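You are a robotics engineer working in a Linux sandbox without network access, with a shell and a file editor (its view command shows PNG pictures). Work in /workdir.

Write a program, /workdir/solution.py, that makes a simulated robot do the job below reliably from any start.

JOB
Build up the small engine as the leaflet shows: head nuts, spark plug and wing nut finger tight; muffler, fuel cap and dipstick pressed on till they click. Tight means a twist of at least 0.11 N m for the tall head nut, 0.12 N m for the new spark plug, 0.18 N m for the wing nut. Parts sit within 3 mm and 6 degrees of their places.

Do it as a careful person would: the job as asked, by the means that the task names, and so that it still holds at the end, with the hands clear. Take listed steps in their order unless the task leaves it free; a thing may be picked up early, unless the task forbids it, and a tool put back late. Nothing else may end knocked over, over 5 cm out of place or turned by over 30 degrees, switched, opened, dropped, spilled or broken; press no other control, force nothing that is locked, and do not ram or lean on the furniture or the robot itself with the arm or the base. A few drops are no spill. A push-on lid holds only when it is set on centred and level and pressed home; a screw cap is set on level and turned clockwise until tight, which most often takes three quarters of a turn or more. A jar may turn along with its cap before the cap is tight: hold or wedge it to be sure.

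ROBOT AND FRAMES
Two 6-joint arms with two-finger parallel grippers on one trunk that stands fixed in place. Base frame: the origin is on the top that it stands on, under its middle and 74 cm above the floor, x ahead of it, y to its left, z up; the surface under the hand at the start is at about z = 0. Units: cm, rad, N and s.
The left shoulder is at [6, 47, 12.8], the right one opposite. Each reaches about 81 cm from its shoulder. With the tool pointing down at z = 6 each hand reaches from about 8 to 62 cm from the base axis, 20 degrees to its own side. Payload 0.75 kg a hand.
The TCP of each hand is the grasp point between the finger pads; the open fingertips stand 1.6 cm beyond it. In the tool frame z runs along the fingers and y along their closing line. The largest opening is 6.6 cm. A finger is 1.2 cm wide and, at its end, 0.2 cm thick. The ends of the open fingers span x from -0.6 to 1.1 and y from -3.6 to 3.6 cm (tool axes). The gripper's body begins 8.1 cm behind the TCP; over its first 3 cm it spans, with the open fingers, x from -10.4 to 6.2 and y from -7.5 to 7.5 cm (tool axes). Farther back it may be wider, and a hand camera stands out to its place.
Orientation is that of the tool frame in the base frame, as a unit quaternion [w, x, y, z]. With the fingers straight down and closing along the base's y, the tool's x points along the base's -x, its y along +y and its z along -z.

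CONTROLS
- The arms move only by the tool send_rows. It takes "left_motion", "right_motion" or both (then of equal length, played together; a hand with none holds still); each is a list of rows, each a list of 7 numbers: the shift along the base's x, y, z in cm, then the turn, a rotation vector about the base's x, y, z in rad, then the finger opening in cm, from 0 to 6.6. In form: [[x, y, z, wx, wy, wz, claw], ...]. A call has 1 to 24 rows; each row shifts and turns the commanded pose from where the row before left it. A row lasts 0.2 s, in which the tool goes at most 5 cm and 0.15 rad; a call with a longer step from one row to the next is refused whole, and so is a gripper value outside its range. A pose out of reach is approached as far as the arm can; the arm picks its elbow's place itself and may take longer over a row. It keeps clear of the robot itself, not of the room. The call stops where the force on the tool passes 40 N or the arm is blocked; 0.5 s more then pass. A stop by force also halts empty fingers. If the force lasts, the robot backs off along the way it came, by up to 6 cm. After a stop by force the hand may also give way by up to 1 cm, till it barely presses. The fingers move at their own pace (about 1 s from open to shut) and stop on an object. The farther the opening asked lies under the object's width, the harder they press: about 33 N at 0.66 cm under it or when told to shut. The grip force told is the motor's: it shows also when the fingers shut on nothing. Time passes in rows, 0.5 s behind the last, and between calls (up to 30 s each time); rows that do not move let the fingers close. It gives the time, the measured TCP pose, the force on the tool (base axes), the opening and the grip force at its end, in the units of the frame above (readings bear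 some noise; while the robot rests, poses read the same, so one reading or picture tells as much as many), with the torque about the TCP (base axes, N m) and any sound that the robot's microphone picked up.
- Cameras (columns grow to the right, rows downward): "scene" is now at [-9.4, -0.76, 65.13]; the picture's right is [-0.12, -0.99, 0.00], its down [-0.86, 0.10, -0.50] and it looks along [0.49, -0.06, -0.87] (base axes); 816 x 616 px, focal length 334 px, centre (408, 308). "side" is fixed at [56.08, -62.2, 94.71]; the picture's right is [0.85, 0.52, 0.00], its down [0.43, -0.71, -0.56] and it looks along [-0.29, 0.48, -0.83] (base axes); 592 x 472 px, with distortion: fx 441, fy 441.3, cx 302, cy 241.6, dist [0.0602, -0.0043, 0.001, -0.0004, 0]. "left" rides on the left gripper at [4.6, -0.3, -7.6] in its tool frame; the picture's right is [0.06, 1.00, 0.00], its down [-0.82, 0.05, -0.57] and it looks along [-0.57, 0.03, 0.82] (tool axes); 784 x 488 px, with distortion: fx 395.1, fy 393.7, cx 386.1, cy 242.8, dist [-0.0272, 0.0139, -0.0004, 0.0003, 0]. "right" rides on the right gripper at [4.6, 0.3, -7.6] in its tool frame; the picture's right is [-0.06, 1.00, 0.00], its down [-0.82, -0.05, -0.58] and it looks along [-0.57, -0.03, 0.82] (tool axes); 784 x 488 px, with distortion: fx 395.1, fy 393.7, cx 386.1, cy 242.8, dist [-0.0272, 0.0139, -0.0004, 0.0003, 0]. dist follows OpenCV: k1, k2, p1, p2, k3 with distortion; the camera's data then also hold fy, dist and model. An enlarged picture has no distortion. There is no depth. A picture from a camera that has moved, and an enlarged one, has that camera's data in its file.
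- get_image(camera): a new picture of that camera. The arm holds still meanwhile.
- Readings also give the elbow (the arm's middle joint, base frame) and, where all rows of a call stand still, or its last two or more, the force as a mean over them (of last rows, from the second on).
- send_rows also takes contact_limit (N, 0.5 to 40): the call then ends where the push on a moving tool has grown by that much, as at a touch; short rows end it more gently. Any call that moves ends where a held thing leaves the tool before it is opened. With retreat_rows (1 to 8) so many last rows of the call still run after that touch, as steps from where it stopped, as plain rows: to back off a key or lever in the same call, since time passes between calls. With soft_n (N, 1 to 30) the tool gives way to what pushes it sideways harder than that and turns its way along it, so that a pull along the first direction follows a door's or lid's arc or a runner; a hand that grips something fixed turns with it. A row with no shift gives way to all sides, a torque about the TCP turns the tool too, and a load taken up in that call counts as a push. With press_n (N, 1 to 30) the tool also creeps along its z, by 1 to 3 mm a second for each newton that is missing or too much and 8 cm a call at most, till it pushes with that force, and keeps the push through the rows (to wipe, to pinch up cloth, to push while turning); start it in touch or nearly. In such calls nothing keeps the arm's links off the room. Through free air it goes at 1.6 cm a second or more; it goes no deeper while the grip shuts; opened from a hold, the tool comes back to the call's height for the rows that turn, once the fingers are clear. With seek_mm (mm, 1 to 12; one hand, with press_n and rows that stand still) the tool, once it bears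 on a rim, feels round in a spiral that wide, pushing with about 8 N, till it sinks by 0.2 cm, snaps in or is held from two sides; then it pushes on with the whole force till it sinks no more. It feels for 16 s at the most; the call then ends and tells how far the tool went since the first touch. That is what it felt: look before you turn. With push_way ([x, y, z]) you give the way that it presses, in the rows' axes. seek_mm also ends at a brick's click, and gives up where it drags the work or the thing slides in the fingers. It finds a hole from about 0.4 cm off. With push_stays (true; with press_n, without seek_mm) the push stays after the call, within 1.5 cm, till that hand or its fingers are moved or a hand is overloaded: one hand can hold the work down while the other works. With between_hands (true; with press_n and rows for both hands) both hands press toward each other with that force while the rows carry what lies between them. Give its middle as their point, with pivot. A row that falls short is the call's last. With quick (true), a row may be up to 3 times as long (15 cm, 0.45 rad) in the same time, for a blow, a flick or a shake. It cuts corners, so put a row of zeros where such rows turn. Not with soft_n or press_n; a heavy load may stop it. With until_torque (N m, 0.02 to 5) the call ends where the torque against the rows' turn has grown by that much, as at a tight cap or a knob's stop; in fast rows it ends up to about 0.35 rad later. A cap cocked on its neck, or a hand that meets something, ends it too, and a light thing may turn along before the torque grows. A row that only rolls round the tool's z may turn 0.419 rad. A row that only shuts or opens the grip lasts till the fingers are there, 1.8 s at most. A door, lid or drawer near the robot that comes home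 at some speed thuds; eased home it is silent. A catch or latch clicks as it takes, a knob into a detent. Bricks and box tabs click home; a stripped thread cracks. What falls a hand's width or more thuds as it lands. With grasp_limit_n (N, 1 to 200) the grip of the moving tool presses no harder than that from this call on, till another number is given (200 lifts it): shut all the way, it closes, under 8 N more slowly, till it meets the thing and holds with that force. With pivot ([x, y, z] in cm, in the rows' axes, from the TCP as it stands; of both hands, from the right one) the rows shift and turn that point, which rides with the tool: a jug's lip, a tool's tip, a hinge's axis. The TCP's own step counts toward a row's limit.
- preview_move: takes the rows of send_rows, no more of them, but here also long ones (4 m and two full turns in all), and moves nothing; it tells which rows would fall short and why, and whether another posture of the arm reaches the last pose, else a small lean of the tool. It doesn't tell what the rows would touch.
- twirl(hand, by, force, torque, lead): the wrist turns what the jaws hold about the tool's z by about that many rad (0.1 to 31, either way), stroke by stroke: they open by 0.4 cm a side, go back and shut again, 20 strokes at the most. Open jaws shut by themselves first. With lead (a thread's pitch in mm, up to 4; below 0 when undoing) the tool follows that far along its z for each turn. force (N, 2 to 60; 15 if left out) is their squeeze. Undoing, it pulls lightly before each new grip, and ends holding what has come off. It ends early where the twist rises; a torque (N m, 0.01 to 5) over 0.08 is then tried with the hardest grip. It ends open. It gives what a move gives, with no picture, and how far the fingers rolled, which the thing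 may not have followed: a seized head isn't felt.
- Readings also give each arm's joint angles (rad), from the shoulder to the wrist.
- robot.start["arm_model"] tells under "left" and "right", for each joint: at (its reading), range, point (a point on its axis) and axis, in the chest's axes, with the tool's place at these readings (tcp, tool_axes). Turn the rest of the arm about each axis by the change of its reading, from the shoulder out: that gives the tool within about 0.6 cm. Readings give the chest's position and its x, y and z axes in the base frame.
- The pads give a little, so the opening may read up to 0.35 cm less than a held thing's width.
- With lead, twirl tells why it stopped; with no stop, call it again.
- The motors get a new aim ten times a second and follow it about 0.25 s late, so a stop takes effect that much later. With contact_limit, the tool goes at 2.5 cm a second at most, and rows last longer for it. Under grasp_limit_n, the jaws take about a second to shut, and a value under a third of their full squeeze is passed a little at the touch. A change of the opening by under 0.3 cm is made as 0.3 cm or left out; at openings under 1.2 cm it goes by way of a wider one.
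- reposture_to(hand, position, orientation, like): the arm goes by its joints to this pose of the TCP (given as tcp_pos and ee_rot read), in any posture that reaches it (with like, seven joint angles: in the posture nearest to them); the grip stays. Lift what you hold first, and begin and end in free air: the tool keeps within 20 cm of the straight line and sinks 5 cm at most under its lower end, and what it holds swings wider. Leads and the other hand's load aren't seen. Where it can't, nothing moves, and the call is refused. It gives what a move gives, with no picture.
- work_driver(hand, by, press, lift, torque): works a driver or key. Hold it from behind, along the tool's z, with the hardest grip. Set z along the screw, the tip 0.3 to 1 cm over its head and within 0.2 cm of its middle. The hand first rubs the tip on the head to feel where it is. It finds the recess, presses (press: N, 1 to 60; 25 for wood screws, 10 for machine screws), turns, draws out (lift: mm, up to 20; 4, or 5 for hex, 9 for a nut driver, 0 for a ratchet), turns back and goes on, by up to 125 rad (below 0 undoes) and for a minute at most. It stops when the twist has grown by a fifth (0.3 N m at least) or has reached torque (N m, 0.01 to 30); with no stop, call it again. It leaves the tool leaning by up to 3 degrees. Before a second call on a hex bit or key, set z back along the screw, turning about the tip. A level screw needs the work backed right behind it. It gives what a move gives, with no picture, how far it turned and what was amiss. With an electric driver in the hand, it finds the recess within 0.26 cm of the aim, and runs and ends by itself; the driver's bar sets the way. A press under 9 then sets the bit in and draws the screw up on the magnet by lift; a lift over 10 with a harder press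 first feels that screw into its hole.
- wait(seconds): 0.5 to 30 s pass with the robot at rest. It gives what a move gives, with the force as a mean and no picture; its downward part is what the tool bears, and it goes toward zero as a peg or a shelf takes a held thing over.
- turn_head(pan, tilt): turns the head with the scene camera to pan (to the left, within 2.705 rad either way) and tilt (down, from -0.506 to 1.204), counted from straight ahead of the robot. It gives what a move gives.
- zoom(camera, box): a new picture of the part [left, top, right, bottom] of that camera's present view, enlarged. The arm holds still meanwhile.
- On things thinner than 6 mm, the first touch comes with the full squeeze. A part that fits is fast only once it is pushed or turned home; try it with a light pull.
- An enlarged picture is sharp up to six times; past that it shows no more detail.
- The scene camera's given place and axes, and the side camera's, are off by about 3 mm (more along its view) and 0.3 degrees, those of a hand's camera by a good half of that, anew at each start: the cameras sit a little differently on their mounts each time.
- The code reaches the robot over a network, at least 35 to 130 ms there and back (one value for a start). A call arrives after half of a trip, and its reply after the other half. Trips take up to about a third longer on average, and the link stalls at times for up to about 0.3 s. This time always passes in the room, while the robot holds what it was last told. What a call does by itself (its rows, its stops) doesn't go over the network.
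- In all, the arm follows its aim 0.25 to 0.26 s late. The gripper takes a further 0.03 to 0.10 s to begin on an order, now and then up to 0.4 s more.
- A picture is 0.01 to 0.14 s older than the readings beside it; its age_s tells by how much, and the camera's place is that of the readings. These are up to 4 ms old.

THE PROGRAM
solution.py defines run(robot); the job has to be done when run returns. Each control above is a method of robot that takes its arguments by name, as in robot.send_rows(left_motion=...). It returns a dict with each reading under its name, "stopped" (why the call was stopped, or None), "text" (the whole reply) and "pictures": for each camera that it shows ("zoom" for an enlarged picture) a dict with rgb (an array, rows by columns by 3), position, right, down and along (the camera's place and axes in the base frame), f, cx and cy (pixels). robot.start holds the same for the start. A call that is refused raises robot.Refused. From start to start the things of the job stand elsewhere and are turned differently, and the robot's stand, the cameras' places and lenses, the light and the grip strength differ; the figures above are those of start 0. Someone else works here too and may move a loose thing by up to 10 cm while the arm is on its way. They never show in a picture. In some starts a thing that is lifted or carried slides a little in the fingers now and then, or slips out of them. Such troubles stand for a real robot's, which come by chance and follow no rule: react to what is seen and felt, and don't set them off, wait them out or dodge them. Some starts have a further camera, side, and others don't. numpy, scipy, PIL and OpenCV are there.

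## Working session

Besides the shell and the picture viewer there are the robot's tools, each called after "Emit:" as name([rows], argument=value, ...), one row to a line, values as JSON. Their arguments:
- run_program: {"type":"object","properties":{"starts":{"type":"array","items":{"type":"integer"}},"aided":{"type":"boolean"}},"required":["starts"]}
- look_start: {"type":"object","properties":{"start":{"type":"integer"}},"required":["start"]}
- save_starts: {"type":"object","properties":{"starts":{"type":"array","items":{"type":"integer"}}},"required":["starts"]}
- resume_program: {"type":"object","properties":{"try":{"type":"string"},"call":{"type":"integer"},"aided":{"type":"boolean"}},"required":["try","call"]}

Start 0 reads:
time_s: 0.0
left_tcp_pos: [27.42, 9.21, 31.24]
left_ee_rot: [-0.005, 0.004, 1.0, 0.009]
left_ft_force: [-0.2, 0.1, -0.4]
left_wrist_torque: [-0.01, 0.03, 0.02]
left_gripper_width: 6.59
left_grasp_force: 0.1
left_joint angles: [1.054, 0.384, 0.0, 0.745, 0.002, 2.035, 1.049]
left_elbow: [14.3, 32.38, 38.4]
right_tcp_pos: [27.37, -9.15, 31.25]
right_ee_rot: [-0.006, -0.004, 1.0, -0.01]
right_ft_force: [0.0, -0.3, 1.2]
right_wrist_torque: [0.0, 0.01, 0.0]
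right_gripper_width: 6.59
right_grasp_force: 0.0
right_joint angles: [1.056, 0.386, 0.0, 0.742, 0.002, 2.035, 1.051]
right_elbow: [14.29, -32.4, 38.4]
chest position: [-0.01, 0.02, 12.81]
chest axes: [[1.0, -0.0002, 0.0], [0.0002, 1.0, 0.0], [0.0, 0.0, 1.0]]
head pan, tilt: [-0.117, 1.051]
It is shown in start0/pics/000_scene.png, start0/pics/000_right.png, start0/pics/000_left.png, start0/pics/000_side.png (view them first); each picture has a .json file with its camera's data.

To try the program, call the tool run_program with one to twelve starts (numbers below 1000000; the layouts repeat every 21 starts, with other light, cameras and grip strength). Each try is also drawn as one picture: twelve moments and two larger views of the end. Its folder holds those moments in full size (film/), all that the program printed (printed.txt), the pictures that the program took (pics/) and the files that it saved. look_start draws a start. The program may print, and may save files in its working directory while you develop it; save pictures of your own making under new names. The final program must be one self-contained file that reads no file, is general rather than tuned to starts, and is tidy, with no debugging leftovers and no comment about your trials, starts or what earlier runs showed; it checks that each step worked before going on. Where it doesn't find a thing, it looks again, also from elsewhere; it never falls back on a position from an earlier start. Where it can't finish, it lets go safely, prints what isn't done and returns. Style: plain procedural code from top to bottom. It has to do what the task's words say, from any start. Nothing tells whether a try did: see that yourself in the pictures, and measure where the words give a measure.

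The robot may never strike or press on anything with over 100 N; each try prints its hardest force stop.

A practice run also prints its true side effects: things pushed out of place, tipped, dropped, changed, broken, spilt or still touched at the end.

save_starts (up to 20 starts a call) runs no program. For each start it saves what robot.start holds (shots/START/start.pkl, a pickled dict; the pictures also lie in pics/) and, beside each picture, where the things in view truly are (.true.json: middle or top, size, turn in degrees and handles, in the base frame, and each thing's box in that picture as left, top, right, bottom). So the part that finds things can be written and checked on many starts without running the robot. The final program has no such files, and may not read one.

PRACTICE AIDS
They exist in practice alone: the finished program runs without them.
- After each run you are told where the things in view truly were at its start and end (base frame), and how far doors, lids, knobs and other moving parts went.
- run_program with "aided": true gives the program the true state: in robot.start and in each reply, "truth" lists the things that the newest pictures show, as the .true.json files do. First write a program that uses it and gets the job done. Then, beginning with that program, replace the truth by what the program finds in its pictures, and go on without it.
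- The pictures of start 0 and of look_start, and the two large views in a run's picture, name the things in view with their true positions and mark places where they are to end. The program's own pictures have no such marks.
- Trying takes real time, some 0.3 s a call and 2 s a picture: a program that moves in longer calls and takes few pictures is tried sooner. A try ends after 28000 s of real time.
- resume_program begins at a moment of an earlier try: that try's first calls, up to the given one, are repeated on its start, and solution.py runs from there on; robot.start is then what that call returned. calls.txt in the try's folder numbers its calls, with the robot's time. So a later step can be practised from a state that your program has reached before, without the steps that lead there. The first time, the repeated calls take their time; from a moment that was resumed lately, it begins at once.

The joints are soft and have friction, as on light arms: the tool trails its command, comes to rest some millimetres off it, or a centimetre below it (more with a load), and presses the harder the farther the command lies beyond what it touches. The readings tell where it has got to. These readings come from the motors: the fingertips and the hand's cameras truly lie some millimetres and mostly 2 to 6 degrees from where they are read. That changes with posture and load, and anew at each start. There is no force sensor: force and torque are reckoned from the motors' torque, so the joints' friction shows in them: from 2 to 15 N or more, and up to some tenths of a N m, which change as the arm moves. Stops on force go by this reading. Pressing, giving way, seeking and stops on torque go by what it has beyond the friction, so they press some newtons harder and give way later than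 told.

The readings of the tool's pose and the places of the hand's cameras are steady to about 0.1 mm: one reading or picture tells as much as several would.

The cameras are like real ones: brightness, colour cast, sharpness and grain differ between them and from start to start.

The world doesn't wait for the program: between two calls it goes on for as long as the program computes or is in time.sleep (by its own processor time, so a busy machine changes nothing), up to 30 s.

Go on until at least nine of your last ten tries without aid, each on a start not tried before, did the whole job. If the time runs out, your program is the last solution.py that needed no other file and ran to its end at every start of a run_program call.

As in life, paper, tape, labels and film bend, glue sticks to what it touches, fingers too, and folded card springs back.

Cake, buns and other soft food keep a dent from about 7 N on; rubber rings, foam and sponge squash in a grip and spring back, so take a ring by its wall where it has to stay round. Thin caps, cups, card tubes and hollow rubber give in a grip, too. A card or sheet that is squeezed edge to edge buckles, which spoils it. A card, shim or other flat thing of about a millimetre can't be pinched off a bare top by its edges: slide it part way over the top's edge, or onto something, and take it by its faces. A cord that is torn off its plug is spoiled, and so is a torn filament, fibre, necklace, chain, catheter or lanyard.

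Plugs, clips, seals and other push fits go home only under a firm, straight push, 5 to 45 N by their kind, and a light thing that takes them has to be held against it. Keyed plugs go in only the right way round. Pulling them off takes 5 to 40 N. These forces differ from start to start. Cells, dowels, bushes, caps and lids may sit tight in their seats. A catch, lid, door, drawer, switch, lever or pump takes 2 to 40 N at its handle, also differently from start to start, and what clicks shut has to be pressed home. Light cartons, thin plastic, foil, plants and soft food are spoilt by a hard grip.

```bash
cd /workdir; ls -laR . | head -50; cat start0/pics/*.json | head -150; nproc; free -g; python3 -c "import sys; print(sys.version)"; pip list 2>/dev/null
```

```text
.:
total 16
drwxr-xr-x  4 agent agent 4096 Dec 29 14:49 .
drwxr-xr-x 22 root  root  4096 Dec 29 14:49 ..
drwxr-xr-x  2 agent agent 4096 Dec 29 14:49 pics
drwxr-xr-x  3 agent agent 4096 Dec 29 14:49 start0

./pics:
total 8
drwxr-xr-x 2 agent agent 4096 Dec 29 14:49 .
drwxr-xr-x 4 agent agent 4096 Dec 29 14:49 ..

./start0:
total 12
drwxr-xr-x 3 agent agent 4096 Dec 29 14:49 .
drwxr-xr-x 4 agent agent 4096 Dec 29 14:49 ..
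drwxr-xr-x 2 agent agent 4096 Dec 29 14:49 pics

./start0/pics:
total 1920
drwxr-xr-x 2 agent agent   4096 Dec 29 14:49 .
drwxr-xr-x 3 agent agent   4096 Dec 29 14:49 ..
-rw-r--r-- 1 agent agent    271 Jan  1  1970 000_left.json
-rw-r--r-- 1 agent agent 410609 Jan  1  1970 000_left.png
-rw-r--r-- 1 agent agent    274 Jan  1  1970 000_right.json
-rw-r--r-- 1 agent agent 433254 Jan  1  1970 000_right.png
-rw-r--r-- 1 agent agent    194 Jan  1  1970 000_scene.json
-rw-r--r-- 1 agent agent 688782 Jan  1  1970 000_scene.png
-rw-r--r-- 1 agent agent    270 Jan  1  1970 000_side.json
-rw-r--r-- 1 agent agent 397486 Jan  1  1970 000_side.png
{"position": [22.91, 8.78, 38.94], "right": [-0.0524, 0.9985, 0.0186], "down": [0.8224, 0.0325, 0.568], "along": [0.5665, 0.045, -0.8228], "f": 395.1, "cx": 386.1, "cy": 242.8, "fy": 393.7, "dist": [-0.0272, 0.0139, -0.0004, 0.0003, 0], "model": "radial", "age_s": 0.023}{"position": [22.74, -8.79, 38.85], "right": [0.0545, 0.9984, -0.0186], "down": [0.8224, -0.0344, 0.5678], "along": [0.5662, -0.0462, -0.823], "f": 395.1, "cx": 386.1, "cy": 242.8, "fy": 393.7, "dist": [-0.0272, 0.0139, -0.0004, 0.0003, 0], "model": "radial", "age_s": 0.04}{"position": [-9.4, -0.76, 65.13], "right": [-0.1161, -0.9932, 0.0], "down": [-0.8622, 0.1008, -0.4965], "along": [0.4932, -0.0577, -0.868], "f": 334.4, "cx": 408.0, "cy": 308.0, "age_s": 0.028}{"position": [56.08, -62.2, 94.71], "right": [0.8547, 0.5192, 0.0], "down": [0.4301, -0.7081, -0.56], "along": [-0.2907, 0.4786, -0.8285], "f": 441.0, "cx": 302.0, "cy": 241.6, "fy": 441.3, "dist": [0.0602, -0.0043, 0.001, -0.0004, 0], "model": "radial", "age_s": 0.029}2
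               total        used        free      shared  buff/cache   available
Mem:               3           0           3           0           0           3
Swap:              0           0           0
3.13.15 (main, Aug  5 2026, 12:25:43) [GCC 15.3.0]
```

View /workdir/start0/pics/000_scene.png

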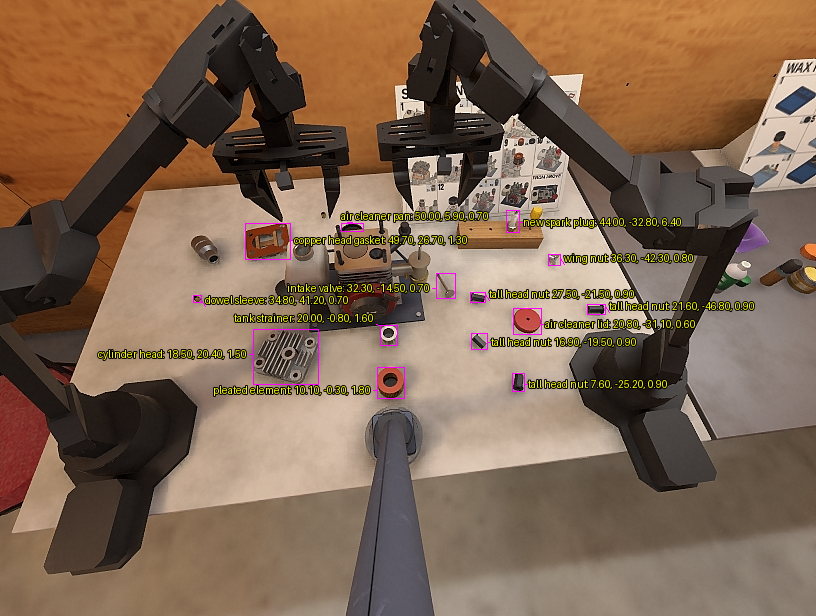

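View /workdir/start0/pics/000_right.png

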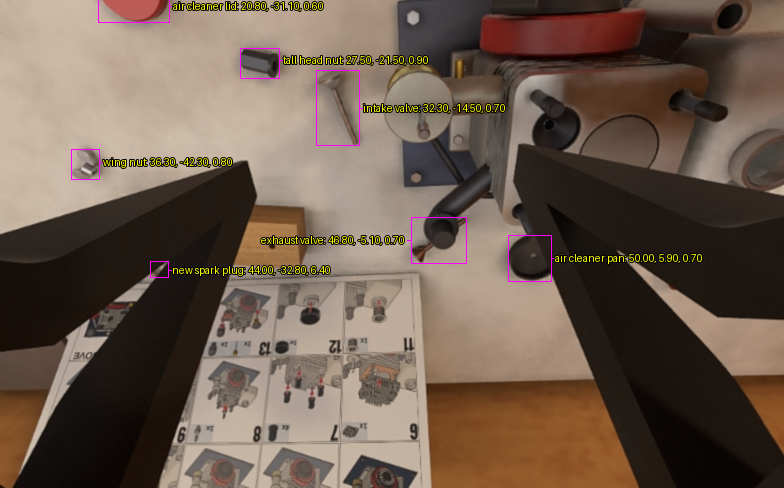

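View /workdir/start0/pics/000_left.png

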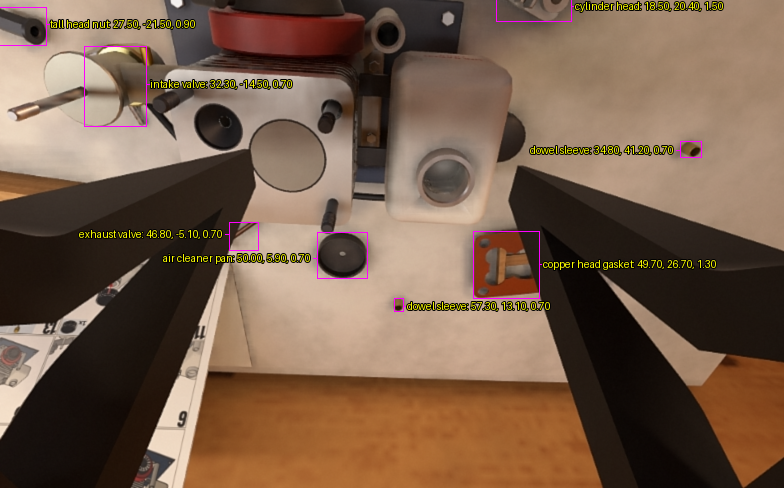

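View /workdir/start0/pics/000_side.png

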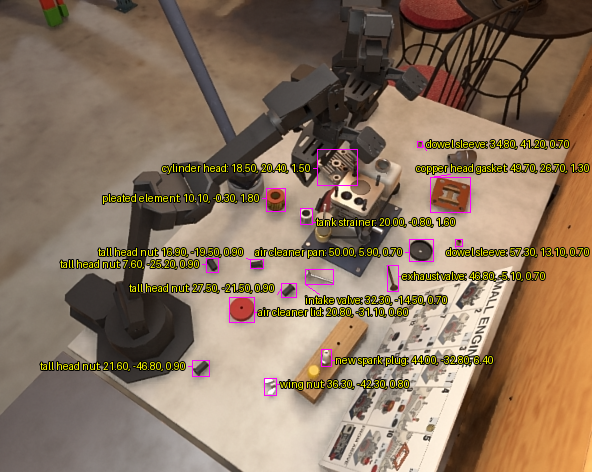

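Emit:
save_starts(starts=[0,1,2,3,4,5,6,7,8,9,10,11,12,13,14,15,16,17,18,19])

```text
shots/0: start.pkl, pics/000_scene.true.json, pics/000_right.true.json, pics/000_left.true.json, pics/000_side.true.json
shots/1: start.pkl, pics/000_scene.true.json, pics/000_right.true.json, pics/000_left.true.json, pics/000_side.true.json
shots/2: start.pkl, pics/000_scene.true.json, pics/000_right.true.json, pics/000_left.true.json, pics/000_side.true.json
shots/3: start.pkl, pics/000_scene.true.json, pics/000_right.true.json, pics/000_left.true.json, pics/000_side.true.json
shots/4: start.pkl, pics/000_scene.true.json, pics/000_right.true.json, pics/000_left.true.json, pics/000_side.true.json
shots/5: start.pkl, pics/000_scene.true.json, pics/000_right.true.json, pics/000_left.true.json, pics/000_side.true.json
shots/6: start.pkl, pics/000_scene.true.json, pics/000_right.true.json, pics/000_left.true.json, pics/000_side.true.json
shots/7: start.pkl, pics/000_scene.true.json, pics/000_right.true.json, pics/000_left.true.json, pics/000_side.true.json
shots/8: start.pkl, pics/000_scene.true.json, pics/000_right.true.json, pics/000_left.true.json, pics/000_side.true.json
shots/9: start.pkl, pics/000_scene.true.json, pics/000_right.true.json, pics/000_left.true.json, pics/000_side.true.json
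shots/10: start.pkl, pics/000_scene.true.json, pics/000_right.true.json, pics/000_left.true.json, pics/000_side.true.json
shots/11: start.pkl, pics/000_scene.true.json, pics/000_right.true.json, pics/000_left.true.json, pics/000_side.true.json
shots/12: start.pkl, pics/000_scene.true.json, pics/000_right.true.json, pics/000_left.true.json, pics/000_side.true.json
shots/13: start.pkl, pics/000_scene.true.json, pics/000_right.true.json, pics/000_left.true.json, pics/000_side.true.json
shots/14: start.pkl, pics/000_scene.true.json, pics/000_right.true.json, pics/000_left.true.json, pics/000_side.true.json
shots/15: start.pkl, pics/000_scene.true.json, pics/000_right.true.json, pics/000_left.true.json, pics/000_side.true.json
shots/16: start.pkl, pics/000_scene.true.json, pics/000_right.true.json, pics/000_left.true.json, pics/000_side.true.json
shots/17: start.pkl, pics/000_scene.true.json, pics/000_right.true.json, pics/000_left.true.json, pics/000_side.true.json
shots/18: start.pkl, pics/000_scene.true.json, pics/000_right.true.json, pics/000_left.true.json, pics/000_side.true.json
shots/19: start.pkl, pics/000_scene.true.json, pics/000_right.true.json, pics/000_left.true.json, pics/000_side.true.json
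```

```bash
cd /workdir; ls -R shots | head -40; python3 -c "
import numpy, scipy, cv2, PIL
print(numpy.__version__, scipy.__version__, cv2.__version__, PIL.__version__)"; python3 -c "import matplotlib" ; which gcc g++ cc; python3 -c "import torch"; python3 -c "import sklearn"; df -h /workdir
```

```text
shots:
0
1
10
11
12
13
14
15
16
17
18
19
2
3
4
5
6
7
8
9

shots/0:
pics
start.pkl

shots/0/pics:
000_left.json
000_left.png
000_left.true.json
000_right.json
000_right.png
000_right.true.json
000_scene.json
000_scene.png
000_scene.true.json
000_side.json
000_side.png
000_side.true.json

2.3.5 1.16.1 4.12.0 12.3.0
Filesystem      Size  Used Avail Use% Mounted on
/dev/vda        252G  1.5G   80G   2% /Traceback (most recent call last):
  File "<string>", line 1, in <module>
    import matplotlib
ModuleNotFoundError: No module named 'matplotlib'
which: no gcc in (/usr/local/sbin:/usr/local/bin:/usr/sbin:/usr/bin:/sbin:/bin)
which: no g++ in (/usr/local/sbin:/usr/local/bin:/usr/sbin:/usr/bin:/sbin:/bin)
which: no cc in (/usr/local/sbin:/usr/local/bin:/usr/sbin:/usr/bin:/sbin:/bin)
Traceback (most recent call last):
  File "<string>", line 1, in <module>
    import torch
ModuleNotFoundError: No module named 'torch'
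Traceback (most recent call last):
  File "<string>", line 1, in <module>
    import sklearn
ModuleNotFoundError: No module named 'sklearn'
```

```bash
cd /workdir; python3 -c "
import json
for c in ['scene','side','left','right']:
    d=json.load(open(f'shots/0/pics/000_{c}.true.json'))
    print(c, type(d))
    if isinstance(d,dict):
        for k,v in d.items():
            if isinstance(v,list):
                for t in v: print('  ',t)
            else: print(k,v)
    else:
        for t in d: print('  ',t)
"; python3 -c "
import pickle
d=pickle.load(open('shots/0/start.pkl','rb'))
for k,v in d.items():
    if k=='pictures':
        for c,p in v.items(): print(c,{a:(b if a!='rgb' else b.shape) for a,b in p.items()})
    else: print(k,repr(v))
"
```

```text
scene <class 'dict'>
time_s 0.0
   {'name': 'intake valve', 'centre': [32.3, -14.5, 0.7], 'size': [2.4, 2.4, 7.0], 'yaw': -75.0, 'tilt': 82, 'foot_top_z': [-0.9, 2.4], 'box': [436, 273, 455, 298]}
   {'name': 'exhaust valve', 'centre': [46.8, -5.1, 0.7], 'size': [2.0, 2.0, 7.0], 'yaw': 37.0, 'tilt': 84, 'foot_top_z': [-0.7, 2.0]}
   {'name': 'dowel sleeve', 'centre': [34.8, 41.2, 0.7], 'size': [1.2, 1.2, 1.4], 'yaw': -97.0, 'tilt': 0, 'foot_top_z': [0.0, 1.4], 'box': [193, 295, 201, 302]}
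   {'name': 'dowel sleeve', 'centre': [57.3, 13.1, 0.7], 'size': [1.2, 1.2, 1.4], 'yaw': 85.0, 'tilt': 0, 'foot_top_z': [0.0, 1.4]}
   {'name': 'copper head gasket', 'centre': [49.7, 26.7, 1.3], 'size': [10.4, 9.4, 0.2], 'yaw': -80.0, 'tilt': 0, 'foot_top_z': [1.2, 1.4], 'box': [245, 223, 290, 259]}
   {'name': 'cylinder head', 'centre': [18.5, 20.4, 1.5], 'size': [10.4, 9.4, 3.0], 'yaw': -111.0, 'tilt': 0, 'foot_top_z': [0.0, 3.0], 'box': [253, 329, 318, 384]}
   {'name': 'air cleaner pan', 'centre': [50.0, 5.9, 0.7], 'size': [5.8, 5.8, 1.3], 'yaw': -89.0, 'tilt': 0, 'foot_top_z': [0.0, 1.3], 'box': [341, 223, 363, 231]}
   {'name': 'pleated element', 'centre': [10.1, -0.3, 1.8], 'size': [5.1, 5.1, 3.6], 'yaw': -158.0, 'tilt': 0, 'foot_top_z': [0.0, 3.6], 'box': [377, 367, 404, 398]}
   {'name': 'air cleaner lid', 'centre': [20.8, -31.1, 0.6], 'size': [5.8, 5.8, 1.2], 'yaw': -23.0, 'tilt': 0, 'foot_top_z': [0.0, 1.2], 'box': [513, 308, 541, 334]}
   {'name': 'tank strainer', 'centre': [20.0, -0.8, 1.6], 'size': [3.4, 3.4, 3.2], 'yaw': 99.0, 'tilt': 0, 'foot_top_z': [0.0, 3.2], 'box': [380, 325, 397, 345]}
   {'name': 'tall head nut', 'centre': [7.6, -25.2, 0.9], 'size': [2.1, 2.1, 2.8], 'yaw': -25.0, 'tilt': 97, 'foot_top_z': [-0.3, 2.1], 'box': [512, 373, 524, 391]}
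   {'name': 'tall head nut', 'centre': [21.6, -46.8, 0.9], 'size': [2.1, 2.1, 2.8], 'yaw': 80.0, 'tilt': 97, 'foot_top_z': [-0.3, 2.1], 'box': [587, 304, 605, 314]}
   {'name': 'tall head nut', 'centre': [27.5, -21.5, 0.9], 'size': [2.1, 2.1, 2.8], 'yaw': -105.0, 'tilt': 97, 'foot_top_z': [-0.3, 2.1], 'box': [470, 292, 485, 302]}
   {'name': 'tall head nut', 'centre': [16.9, -19.5, 0.9], 'size': [2.1, 2.1, 2.8], 'yaw': -143.0, 'tilt': 97, 'foot_top_z': [-0.3, 2.1], 'box': [471, 333, 487, 349]}
   {'name': 'new spark plug', 'centre': [44.0, -32.8, 6.4], 'size': [2.4, 2.1, 7.2], 'yaw': -96.0, 'tilt': 0, 'foot_top_z': [2.8, 10.0], 'box': [506, 210, 519, 232]}
   {'name': 'wing nut', 'centre': [36.3, -42.3, 0.8], 'size': [3.6, 1.5, 2.0], 'yaw': -38.0, 'tilt': 90, 'foot_top_z': [0.0, 1.5], 'box': [548, 254, 560, 265]}
side <class 'dict'>
time_s 0.0
   {'name': 'intake valve', 'centre': [32.3, -14.5, 0.7], 'size': [2.4, 2.4, 7.0], 'yaw': -75.0, 'tilt': 82, 'foot_top_z': [-0.9, 2.4], 'box': [305, 269, 333, 284]}
   {'name': 'exhaust valve', 'centre': [46.8, -5.1, 0.7], 'size': [2.0, 2.0, 7.0], 'yaw': 37.0, 'tilt': 84, 'foot_top_z': [-0.7, 2.0], 'box': [387, 265, 398, 291]}
   {'name': 'dowel sleeve', 'centre': [34.8, 41.2, 0.7], 'size': [1.2, 1.2, 1.4], 'yaw': -97.0, 'tilt': 0, 'foot_top_z': [0.0, 1.4], 'box': [417, 141, 422, 147]}
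   {'name': 'dowel sleeve', 'centre': [57.3, 13.1, 0.7], 'size': [1.2, 1.2, 1.4], 'yaw': 85.0, 'tilt': 0, 'foot_top_z': [0.0, 1.4], 'box': [455, 239, 462, 246]}
   {'name': 'copper head gasket', 'centre': [49.7, 26.7, 1.3], 'size': [10.4, 9.4, 0.2], 'yaw': -80.0, 'tilt': 0, 'foot_top_z': [1.2, 1.4], 'box': [430, 177, 470, 212]}
   {'name': 'cylinder head', 'centre': [18.5, 20.4, 1.5], 'size': [10.4, 9.4, 3.0], 'yaw': -111.0, 'tilt': 0, 'foot_top_z': [0.0, 3.0], 'box': [317, 149, 357, 185]}
   {'name': 'air cleaner pan', 'centre': [50.0, 5.9, 0.7], 'size': [5.8, 5.8, 1.3], 'yaw': -89.0, 'tilt': 0, 'foot_top_z': [0.0, 1.3], 'box': [409, 239, 433, 261]}
   {'name': 'pleated element', 'centre': [10.1, -0.3, 1.8], 'size': [5.1, 5.1, 3.6], 'yaw': -158.0, 'tilt': 0, 'foot_top_z': [0.0, 3.6], 'box': [266, 188, 285, 211]}
   {'name': 'air cleaner lid', 'centre': [20.8, -31.1, 0.6], 'size': [5.8, 5.8, 1.2], 'yaw': -23.0, 'tilt': 0, 'foot_top_z': [0.0, 1.2], 'box': [229, 297, 254, 322]}
   {'name': 'tank strainer', 'centre': [20.0, -0.8, 1.6], 'size': [3.4, 3.4, 3.2], 'yaw': 99.0, 'tilt': 0, 'foot_top_z': [0.0, 3.2], 'box': [300, 208, 312, 224]}
   {'name': 'tall head nut', 'centre': [7.6, -25.2, 0.9], 'size': [2.1, 2.1, 2.8], 'yaw': -25.0, 'tilt': 97, 'foot_top_z': [-0.3, 2.1], 'box': [206, 258, 218, 272]}
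   {'name': 'tall head nut', 'centre': [21.6, -46.8, 0.9], 'size': [2.1, 2.1, 2.8], 'yaw': 80.0, 'tilt': 97, 'foot_top_z': [-0.3, 2.1], 'box': [192, 360, 209, 376]}
   {'name': 'tall head nut', 'centre': [27.5, -21.5, 0.9], 'size': [2.1, 2.1, 2.8], 'yaw': -105.0, 'tilt': 97, 'foot_top_z': [-0.3, 2.1], 'box': [281, 283, 296, 297]}
   {'name': 'tall head nut', 'centre': [16.9, -19.5, 0.9], 'size': [2.1, 2.1, 2.8], 'yaw': -143.0, 'tilt': 97, 'foot_top_z': [-0.3, 2.1], 'box': [250, 259, 263, 268]}
   {'name': 'new spark plug', 'centre': [44.0, -32.8, 6.4], 'size': [2.4, 2.1, 7.2], 'yaw': -96.0, 'tilt': 0, 'foot_top_z': [2.8, 10.0], 'box': [321, 349, 331, 366]}
   {'name': 'wing nut', 'centre': [36.3, -42.3, 0.8], 'size': [3.6, 1.5, 2.0], 'yaw': -38.0, 'tilt': 90, 'foot_top_z': [0.0, 1.5], 'box': [264, 378, 276, 395]}
left <class 'dict'>
time_s 0.0
   {'name': 'intake valve', 'centre': [32.3, -14.5, 0.7], 'size': [2.4, 2.4, 7.0], 'yaw': -75.0, 'tilt': 82, 'foot_top_z': [-0.9, 2.4], 'box': [84, 46, 146, 126]}
   {'name': 'exhaust valve', 'centre': [46.8, -5.1, 0.7], 'size': [2.0, 2.0, 7.0], 'yaw': 37.0, 'tilt': 84, 'foot_top_z': [-0.7, 2.0], 'box': [229, 222, 258, 250]}
   {'name': 'dowel sleeve', 'centre': [34.8, 41.2, 0.7], 'size': [1.2, 1.2, 1.4], 'yaw': -97.0, 'tilt': 0, 'foot_top_z': [0.0, 1.4], 'box': [680, 141, 701, 157]}
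   {'name': 'dowel sleeve', 'centre': [57.3, 13.1, 0.7], 'size': [1.2, 1.2, 1.4], 'yaw': 85.0, 'tilt': 0, 'foot_top_z': [0.0, 1.4], 'box': [394, 298, 403, 311]}
   {'name': 'copper head gasket', 'centre': [49.7, 26.7, 1.3], 'size': [10.4, 9.4, 0.2], 'yaw': -80.0, 'tilt': 0, 'foot_top_z': [1.2, 1.4], 'box': [473, 231, 539, 298]}
   {'name': 'cylinder head', 'centre': [18.5, 20.4, 1.5], 'size': [10.4, 9.4, 3.0], 'yaw': -111.0, 'tilt': 0, 'foot_top_z': [0.0, 3.0], 'box': [496, -6, 571, 21]}
   {'name': 'air cleaner pan', 'centre': [50.0, 5.9, 0.7], 'size': [5.8, 5.8, 1.3], 'yaw': -89.0, 'tilt': 0, 'foot_top_z': [0.0, 1.3], 'box': [317, 232, 367, 278]}
   {'name': 'pleated element', 'centre': [10.1, -0.3, 1.8], 'size': [5.1, 5.1, 3.6], 'yaw': -158.0, 'tilt': 0, 'foot_top_z': [0.0, 3.6]}
   {'name': 'air cleaner lid', 'centre': [20.8, -31.1, 0.6], 'size': [5.8, 5.8, 1.2], 'yaw': -23.0, 'tilt': 0, 'foot_top_z': [0.0, 1.2]}
   {'name': 'tank strainer', 'centre': [20.0, -0.8, 1.6], 'size': [3.4, 3.4, 3.2], 'yaw': 99.0, 'tilt': 0, 'foot_top_z': [0.0, 3.2]}
   {'name': 'tall head nut', 'centre': [7.6, -25.2, 0.9], 'size': [2.1, 2.1, 2.8], 'yaw': -25.0, 'tilt': 97, 'foot_top_z': [-0.3, 2.1]}
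   {'name': 'tall head nut', 'centre': [21.6, -46.8, 0.9], 'size': [2.1, 2.1, 2.8], 'yaw': 80.0, 'tilt': 97, 'foot_top_z': [-0.3, 2.1]}
   {'name': 'tall head nut', 'centre': [27.5, -21.5, 0.9], 'size': [2.1, 2.1, 2.8], 'yaw': -105.0, 'tilt': 97, 'foot_top_z': [-0.3, 2.1], 'box': [-10, 7, 46, 45]}
   {'name': 'tall head nut', 'centre': [16.9, -19.5, 0.9], 'size': [2.1, 2.1, 2.8], 'yaw': -143.0, 'tilt': 97, 'foot_top_z': [-0.3, 2.1]}
   {'name': 'new spark plug', 'centre': [44.0, -32.8, 6.4], 'size': [2.4, 2.1, 7.2], 'yaw': -96.0, 'tilt': 0, 'foot_top_z': [2.8, 10.0]}
   {'name': 'wing nut', 'centre': [36.3, -42.3, 0.8], 'size': [3.6, 1.5, 2.0], 'yaw': -38.0, 'tilt': 90, 'foot_top_z': [0.0, 1.5]}
right <class 'dict'>
time_s 0.0
   {'name': 'intake valve', 'centre': [32.3, -14.5, 0.7], 'size': [2.4, 2.4, 7.0], 'yaw': -75.0, 'tilt': 82, 'foot_top_z': [-0.9, 2.4], 'box': [316, 70, 359, 145]}
   {'name': 'exhaust valve', 'centre': [46.8, -5.1, 0.7], 'size': [2.0, 2.0, 7.0], 'yaw': 37.0, 'tilt': 84, 'foot_top_z': [-0.7, 2.0], 'box': [411, 217, 466, 263]}
   {'name': 'dowel sleeve', 'centre': [34.8, 41.2, 0.7], 'size': [1.2, 1.2, 1.4], 'yaw': -97.0, 'tilt': 0, 'foot_top_z': [0.0, 1.4]}
   {'name': 'dowel sleeve', 'centre': [57.3, 13.1, 0.7], 'size': [1.2, 1.2, 1.4], 'yaw': 85.0, 'tilt': 0, 'foot_top_z': [0.0, 1.4]}
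   {'name': 'copper head gasket', 'centre': [49.7, 26.7, 1.3], 'size': [10.4, 9.4, 0.2], 'yaw': -80.0, 'tilt': 0, 'foot_top_z': [1.2, 1.4]}
   {'name': 'cylinder head', 'centre': [18.5, 20.4, 1.5], 'size': [10.4, 9.4, 3.0], 'yaw': -111.0, 'tilt': 0, 'foot_top_z': [0.0, 3.0]}
   {'name': 'air cleaner pan', 'centre': [50.0, 5.9, 0.7], 'size': [5.8, 5.8, 1.3], 'yaw': -89.0, 'tilt': 0, 'foot_top_z': [0.0, 1.3], 'box': [508, 235, 551, 281]}
   {'name': 'pleated element', 'centre': [10.1, -0.3, 1.8], 'size': [5.1, 5.1, 3.6], 'yaw': -158.0, 'tilt': 0, 'foot_top_z': [0.0, 3.6]}
   {'name': 'air cleaner lid', 'centre': [20.8, -31.1, 0.6], 'size': [5.8, 5.8, 1.2], 'yaw': -23.0, 'tilt': 0, 'foot_top_z': [0.0, 1.2], 'box': [98, -5, 169, 22]}
   {'name': 'tank strainer', 'centre': [20.0, -0.8, 1.6], 'size': [3.4, 3.4, 3.2], 'yaw': 99.0, 'tilt': 0, 'foot_top_z': [0.0, 3.2]}
   {'name': 'tall head nut', 'centre': [7.6, -25.2, 0.9], 'size': [2.1, 2.1, 2.8], 'yaw': -25.0, 'tilt': 97, 'foot_top_z': [-0.3, 2.1]}
   {'name': 'tall head nut', 'centre': [21.6, -46.8, 0.9], 'size': [2.1, 2.1, 2.8], 'yaw': 80.0, 'tilt': 97, 'foot_top_z': [-0.3, 2.1]}
   {'name': 'tall head nut', 'centre': [27.5, -21.5, 0.9], 'size': [2.1, 2.1, 2.8], 'yaw': -105.0, 'tilt': 97, 'foot_top_z': [-0.3, 2.1], 'box': [240, 48, 279, 78]}
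   {'name': 'tall head nut', 'centre': [16.9, -19.5, 0.9], 'size': [2.1, 2.1, 2.8], 'yaw': -143.0, 'tilt': 97, 'foot_top_z': [-0.3, 2.1]}
   {'name': 'new spark plug', 'centre': [44.0, -32.8, 6.4], 'size': [2.4, 2.1, 7.2], 'yaw': -96.0, 'tilt': 0, 'foot_top_z': [2.8, 10.0], 'box': [150, 261, 168, 277]}
   {'name': 'wing nut', 'centre': [36.3, -42.3, 0.8], 'size': [3.6, 1.5, 2.0], 'yaw': -38.0, 'tilt': 90, 'foot_top_z': [0.0, 1.5], 'box': [71, 149, 99, 179]}
stopped None
text 'time_s: 0.0\nleft_tcp_pos: [27.42, 9.21, 31.24]\nleft_ee_rot: [-0.005, 0.004, 1.0, 0.009]\nleft_ft_force: [-0.2, 0.1, -0.4]\nleft_wrist_torque: [-0.01, 0.03, 0.02]\nleft_gripper_width: 6.59\nleft_grasp_force: 0.1\nleft_joint angles: [1.054, 0.384, 0.0, 0.745, 0.002, 2.035, 1.049]\nleft_elbow: [14.3, 32.38, 38.4]\nright_tcp_pos: [27.37, -9.15, 31.25]\nright_ee_rot: [-0.006, -0.004, 1.0, -0.01]\nright_ft_force: [0.0, -0.3, 1.2]\nright_wrist_torque: [0.0, 0.01, 0.0]\nright_gripper_width: 6.59\nright_grasp_force: 0.0\nright_joint angles: [1.056, 0.386, 0.0, 0.742, 0.002, 2.035, 1.051]\nright_elbow: [14.29, -32.4, 38.4]\nchest position: [-0.01, 0.02, 12.81]\nchest axes: [[1.0, -0.0002, 0.0], [0.0002, 1.0, 0.0], [0.0, 0.0, 1.0]]\nhead pan, tilt: [-0.117, 1.051]'
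time_s 0.0
left_tcp_pos [27.42, 9.21, 31.24]
left_ee_rot [-0.005, 0.004, 1.0, 0.009]
left_ft_force [-0.2, 0.1, -0.4]
left_wrist_torque [-0.01, 0.03, 0.02]
left_gripper_width 6.59
left_grasp_force 0.1
left_joint angles [1.054, 0.384, 0.0, 0.745, 0.002, 2.035, 1.049]
left_elbow [14.3, 32.38, 38.4]
right_tcp_pos [27.37, -9.15, 31.25]
right_ee_rot [-0.006, -0.004, 1.0, -0.01]
right_ft_force [0.0, -0.3, 1.2]
right_wrist_torque [0.0, 0.01, 0.0]
right_gripper_width 6.59
right_grasp_force 0.0
right_joint angles [1.056, 0.386, 0.0, 0.742, 0.002, 2.035, 1.051]
right_elbow [14.29, -32.4, 38.4]
chest position [-0.01, 0.02, 12.81]
chest axes [[1.0, -0.0002, 0.0], [0.0002, 1.0, 0.0], [0.0, 0.0, 1.0]]
head pan, tilt [-0.117, 1.051]
scene {'position': array([-9.4 , -0.76, 65.13]), 'right': array([-0.1161, -0.9932,  0.    ]), 'down': array([-0.8622,  0.1008, -0.4965]), 'along': array([ 0.4932, -0.0577, -0.868 ]), 'f': 334.4, 'cx': 408.0, 'cy': 308.0, 'age_s': 0.028, 'rgb': (616, 816, 3)}
right {'position': array([22.74, -8.79, 38.85]), 'right': array([ 0.0545,  0.9984, -0.0186]), 'down': array([ 0.8224, -0.0344,  0.5678]), 'along': array([ 0.5662, -0.0462, -0.823 ]), 'f': 395.1, 'cx': 386.1, 'cy': 242.8, 'fy': 393.7, 'dist': array([-0.0272,  0.0139, -0.0004,  0.0003,  0.    ]), 'model': 'radial', 'age_s': 0.04, 'rgb': (488, 784, 3)}
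left {'position': array([22.91,  8.78, 38.94]), 'right': array([-0.0524,  0.9985,  0.0186]), 'down': array([0.8224, 0.0325, 0.568 ]), 'along': array([ 0.5665,  0.045 , -0.8228]), 'f': 395.1, 'cx': 386.1, 'cy': 242.8, 'fy': 393.7, 'dist': array([-0.0272,  0.0139, -0.0004,  0.0003,  0.    ]), 'model': 'radial', 'age_s': 0.023, 'rgb': (488, 784, 3)}
side {'position': array([ 56.08, -62.2 ,  94.71]), 'right': array([0.8547, 0.5192, 0.    ]), 'down': array([ 0.4301, -0.7081, -0.56  ]), 'along': array([-0.2907,  0.4786, -0.8285]), 'f': 441.0, 'cx': 302.0, 'cy': 241.6, 'fy': 441.3, 'dist': array([ 0.0602, -0.0043,  0.001 , -0.0004,  0.    ]), 'model': 'radial', 'age_s': 0.029, 'rgb': (472, 592, 3)}
arm_model {'left': {'at': [1.05453, 0.3838, 0.0, 0.74473, 0.00192, 2.03436, 1.04859], 'range': [[-3.05433, 3.05433], [-1.81514, 1.22173], [0.0, 0.0], [0.03491, 3.10669], [-3.05433, 3.05433], [-1.8326, 2.19911], [-3.05433, 3.05433]], 'point': [[6.0, 47.0, -4.8], [6.0, 47.0, 0.0], [6.0, 47.0, 0.0], [14.27, 32.43, 25.59], [23.19, 16.71, 34.15], [27.65, 8.85, 38.43], [27.53, 9.04, 27.96]], 'axis': [[0.0, 0.0, -1.0], [0.8697, 0.4936, 0.0], [0.0, 0.0, 0.0], [0.8697, 0.4936, 0.0], [-0.4461, 0.786, -0.428], [0.8701, 0.4929, -0.0017], [0.012, -0.0177, 0.9998]], 'slides': [False, False, False, False, False, False, False], 'tcp': [27.42, 9.2, 18.46], 'tool_axes': [[-0.9999, 0.0059, 0.0113], [0.0061, 0.9998, 0.0176], [-0.0112, 0.0177, -0.9998]]}, 'right': {'at': [1.05645, 0.38554, 0.0, 0.74264, 0.00157, 2.03558, 1.04982], 'range': [[-3.05433, 3.05433], [-1.81514, 1.22173], [0.0, 0.0], [0.03491, 3.10669], [-3.05433, 3.05433], [-1.8326, 2.19911], [-3.05433, 3.05433]], 'point': [[6.0, -47.0, -4.8], [6.0, -47.0, 0.0], [6.0, -47.0, 0.0], [14.27, -32.38, 25.56], [23.16, -16.64, 34.13], [27.6, -8.78, 38.41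], [27.48, -8.97, 27.94]], 'axis': [[0.0, 0.0, 1.0], [-0.8706, 0.492, 0.0], [0.0, 0.0, 0.0], [-0.8706, 0.492, 0.0], [0.4446, 0.7867, 0.4284], [-0.8709, 0.4914, 0.0015], [-0.0121, -0.0184, -0.9998]], 'slides': [False, False, False, False, False, False, False], 'tcp': [27.37, -9.14, 18.44], 'tool_axes': [[-0.9999, -0.0064, 0.0114], [-0.0066, 0.9998, -0.0184], [-0.0113, -0.0184, -0.9998]]}}
```

View /workdir/shots/0/pics/000_scene.png

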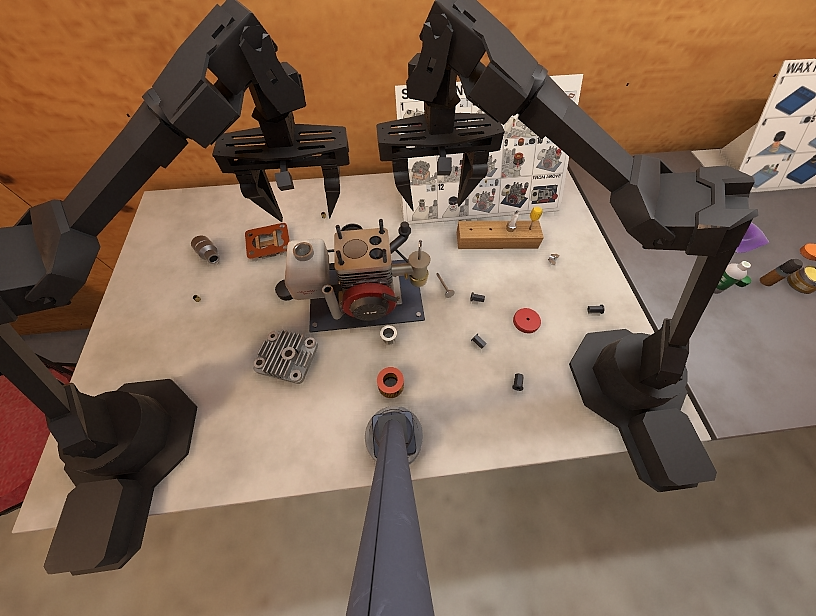

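```bash
cd /workdir; mkdir -p v; cat > montage.py <<'E'
import cv2, numpy as np, sys
def montage(ims, cols, out, scale=1.0):
    h=max(i.shape[0] for i in ims); w=max(i.shape[1] for i in ims)
    rows=(len(ims)+cols-1)//cols
    M=np.zeros((rows*h,cols*w,3),np.uint8)
    for k,i in enumerate(ims):
        M[k//cols*h:k//cols*h+i.shape[0],k%cols*w:k%cols*w+i.shape[1]]=i
    if scale!=1: M=cv2.resize(M,None,fx=scale,fy=scale,interpolation=cv2.INTER_AREA if scale<1 else cv2.INTER_CUBIC)
    cv2.imwrite(out,M)
if __name__=='__main__':
    out=sys.argv[1]; cols=int(sys.argv[2]); scale=float(sys.argv[3])
    ims=[]
    for f in sys.argv[4:]:
        i=cv2.imread(f); cv2.putText(i,f.split('/')[-1],(4,18),0,0.6,(0,255,0),2); ims.append(i)
    montage(ims,cols,out,scale)
E
python3 -c "
from montage import *
for j in range(3):
    ims=[]
    for s in range(1+6*j,7+6*j):
        i=cv2.imread(f'shots/{s}/pics/000_scene.png')[60:520,60:760].copy(); cv2.putText(i,str(s),(5,25),0,1,(0,255,0),2); ims.append(i)
    montage(ims,3,f'v/m{j}.png')
"
cat > solution.py <<'E'
import numpy as np
def run(robot):
    r=robot.send_rows(left_motion=[[-1,3,0,0,0,0,6.6]]*6, right_motion=[[-2,-3,0,0,0,0,6.6]]*6)
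    print(r['text']); print(r['pictures'].keys())
    r=robot.send_rows(right_motion=[[-1,-3,0,0,0,0,6.6]]*4)
    r=robot.get_image(camera='scene')
    r=robot.zoom(camera='scene', box=[390,70,590,230])
    print(r['text'])
    print({k:v for k,v in r['pictures']['zoom'].items() if k!='rgb'}, r['pictures']['zoom']['rgb'].shape)
    r=robot.zoom(camera='scene', box=[270,200,450,340])
    r=robot.zoom(camera='side', box=[340,260,520,470])
    r=robot.zoom(camera='side', box=[310,150,430,280])
E
```

```text
(no output)
```

View /workdir/v/m0.png

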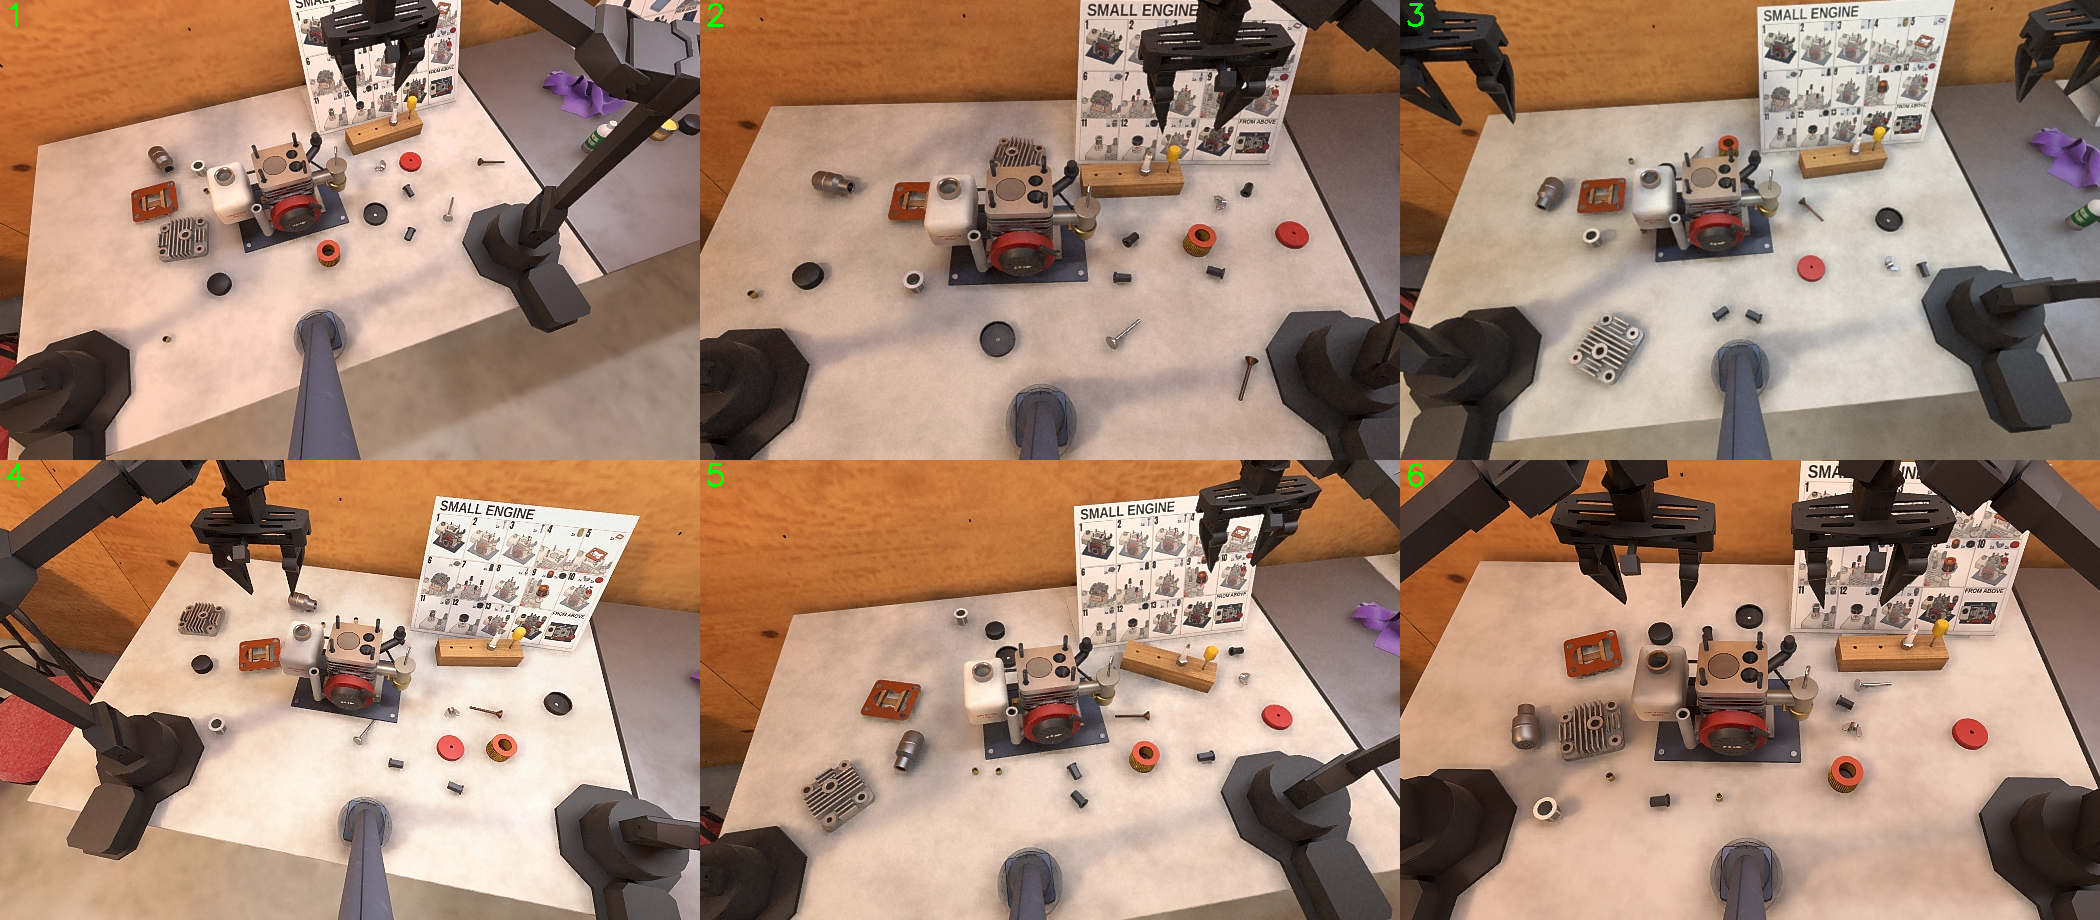

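Emit:
run_program(starts=[0], aided=true)

```text
start 0: the program ran to its end; ended at 4 s after 7 calls; force stops 0; side effects: none; picture: runs/002_start0/film.png
truly, at the start (base frame, cm): intake valve middle [32.3, -14.5, 0.7], turned -75.0 degrees; exhaust valve middle [46.8, -5.1, 0.7], turned 37.0 degrees; dowel sleeve middle [34.8, 41.2, 0.7], turned -97.0 degrees; dowel sleeve middle [57.3, 13.1, 0.7], turned 85.0 degrees; copper head gasket middle [49.7, 26.7, 1.3], turned -80.0 degrees; cylinder head middle [18.5, 20.4, 1.5], turned -111.0 degrees; air cleaner pan middle [50.0, 5.9, 0.7], turned -89.0 degrees; pleated element middle [10.1, -0.3, 1.8], turned -158.0 degrees; air cleaner lid middle [20.8, -31.1, 0.6], turned -23.0 degrees; tank strainer middle [20.0, -0.8, 1.6], turned 99.0 degrees; tall head nut middle [7.6, -25.2, 0.9], turned -25.0 degrees; tall head nut middle [21.6, -46.8, 0.9], turned 80.0 degrees; tall head nut middle [27.5, -21.5, 0.9], turned -105.0 degrees; tall head nut middle [16.9, -19.5, 0.9], turned -143.0 degrees; new spark plug middle [44.0, -32.8, 6.4], turned -96.0 degrees; wing nut middle [36.3, -42.3, 0.8], turned -38.0 degrees
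truly, at the end (base frame, cm): intake valve middle [32.3, -14.5, 0.7], turned -75.0 degrees; exhaust valve middle [46.8, -5.1, 0.7], turned 37.0 degrees; dowel sleeve middle [34.8, 41.2, 0.7], turned -97.0 degrees; dowel sleeve middle [57.3, 13.1, 0.7], turned 85.0 degrees; copper head gasket middle [49.7, 26.7, 1.3], turned -80.0 degrees; cylinder head middle [18.5, 20.4, 1.5], turned -111.0 degrees; air cleaner pan middle [50.0, 5.9, 0.7], turned -89.0 degrees; pleated element middle [10.1, -0.3, 1.8], turned -158.0 degrees; air cleaner lid middle [20.8, -31.1, 0.6], turned -23.0 degrees; tank strainer middle [20.0, -0.8, 1.6], turned 99.0 degrees; tall head nut middle [7.6, -25.2, 0.9], turned -25.0 degrees; tall head nut middle [21.6, -46.8, 0.9], turned 80.0 degrees; tall head nut middle [27.5, -21.5, 0.9], turned -105.0 degrees; tall head nut middle [16.9, -19.5, 0.9], turned -143.0 degrees; new spark plug middle [44.0, -32.8, 6.4], turned -96.0 degrees; wing nut middle [36.3, -42.3, 0.8], turned -38.0 degrees
time_s: 1.8
left_tcp_pos: [21.46, 27.07, 31.77]
left_ee_rot: [-0.003, 0.003, 1.0, 0.004]
left_ft_force: [3.7, -6.4, 5.4]
left_wrist_torque: [-0.1, -0.05, 0.1]
left_gripper_width: 6.59
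left_grasp_force: 0.1
left_joint angles: [0.913, -0.305, 0.0, 1.587, -0.002, 1.869, 0.908]
left_elbow: [3.98, 49.6, 43.21]
right_tcp_pos: [15.5, -27.09, 31.83]
right_ee_rot: [-0.003, -0.003, 1.0, -0.005]
right_ft_force: [4.1, 3.8, 5.9]
right_wrist_torque: [0.13, 0.02, 0.14]
right_gripper_width: 6.59
right_grasp_force: 0.0
right_joint angles: [1.124, -0.403, 0.0, 1.667, 0.002, 1.89, 1.119]
right_elbow: [3.31, -52.7, 42.71]
left joints allow a turn about the tool's z of: [3.84, -2.094]
right joints allow a turn about the tool's z of: [1.92, -4.189]
chest position: [-0.01, 0.02, 12.81]
chest axes: [[1.0, 0.0, 0.0], [0.0, 1.0, 0.0], [0.0, 0.0, 1.0]]
head pan, tilt: [-0.117, 1.051]
dict_keys([])
3.85 times; it has an f, cx and cy of its own
{'position': array([-9.4 , -0.77, 65.13]), 'right': array([-0.1159, -0.9933,  0.    ]), 'down': array([-0.8622,  0.1006, -0.4965]), 'along': array([ 0.4932, -0.0576, -0.868 ]), 'f': 1287.3, 'cx': 92.3, 'cy': 916.3, 'age_s': 0.043} (616, 816, 3)
```

```bash
cd /workdir; ls -R runs/002_start0; cat runs/002_start0/calls.txt
```

```text
runs/002_start0:
calls.txt
film
film.png
pics
printed.txt
solution.py

runs/002_start0/film:
00_0s.png
01_0s.png
02_0s.png
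03_3s.png
04_3s.png
05_3s.png
06_3s.png
07_3s.png
08_3s.png
09_4s.png
10_4s.png
11_4s.png

runs/002_start0/pics:
000_left.json
000_left.png
000_right.json
000_right.png
000_scene.json
000_scene.png
000_side.json
000_side.png
003_scene.json
003_scene.png
004_zoom.json
004_zoom.png
005_zoom.json
005_zoom.png
006_zoom.json
006_zoom.png
007_zoom.json
007_zoom.png
1 1.8 s send_rows
2 3.2 s send_rows
3 3.2 s get_image
4 3.3 s zoom
5 3.4 s zoom
6 3.5 s zoom
7 3.5 s zoom
```

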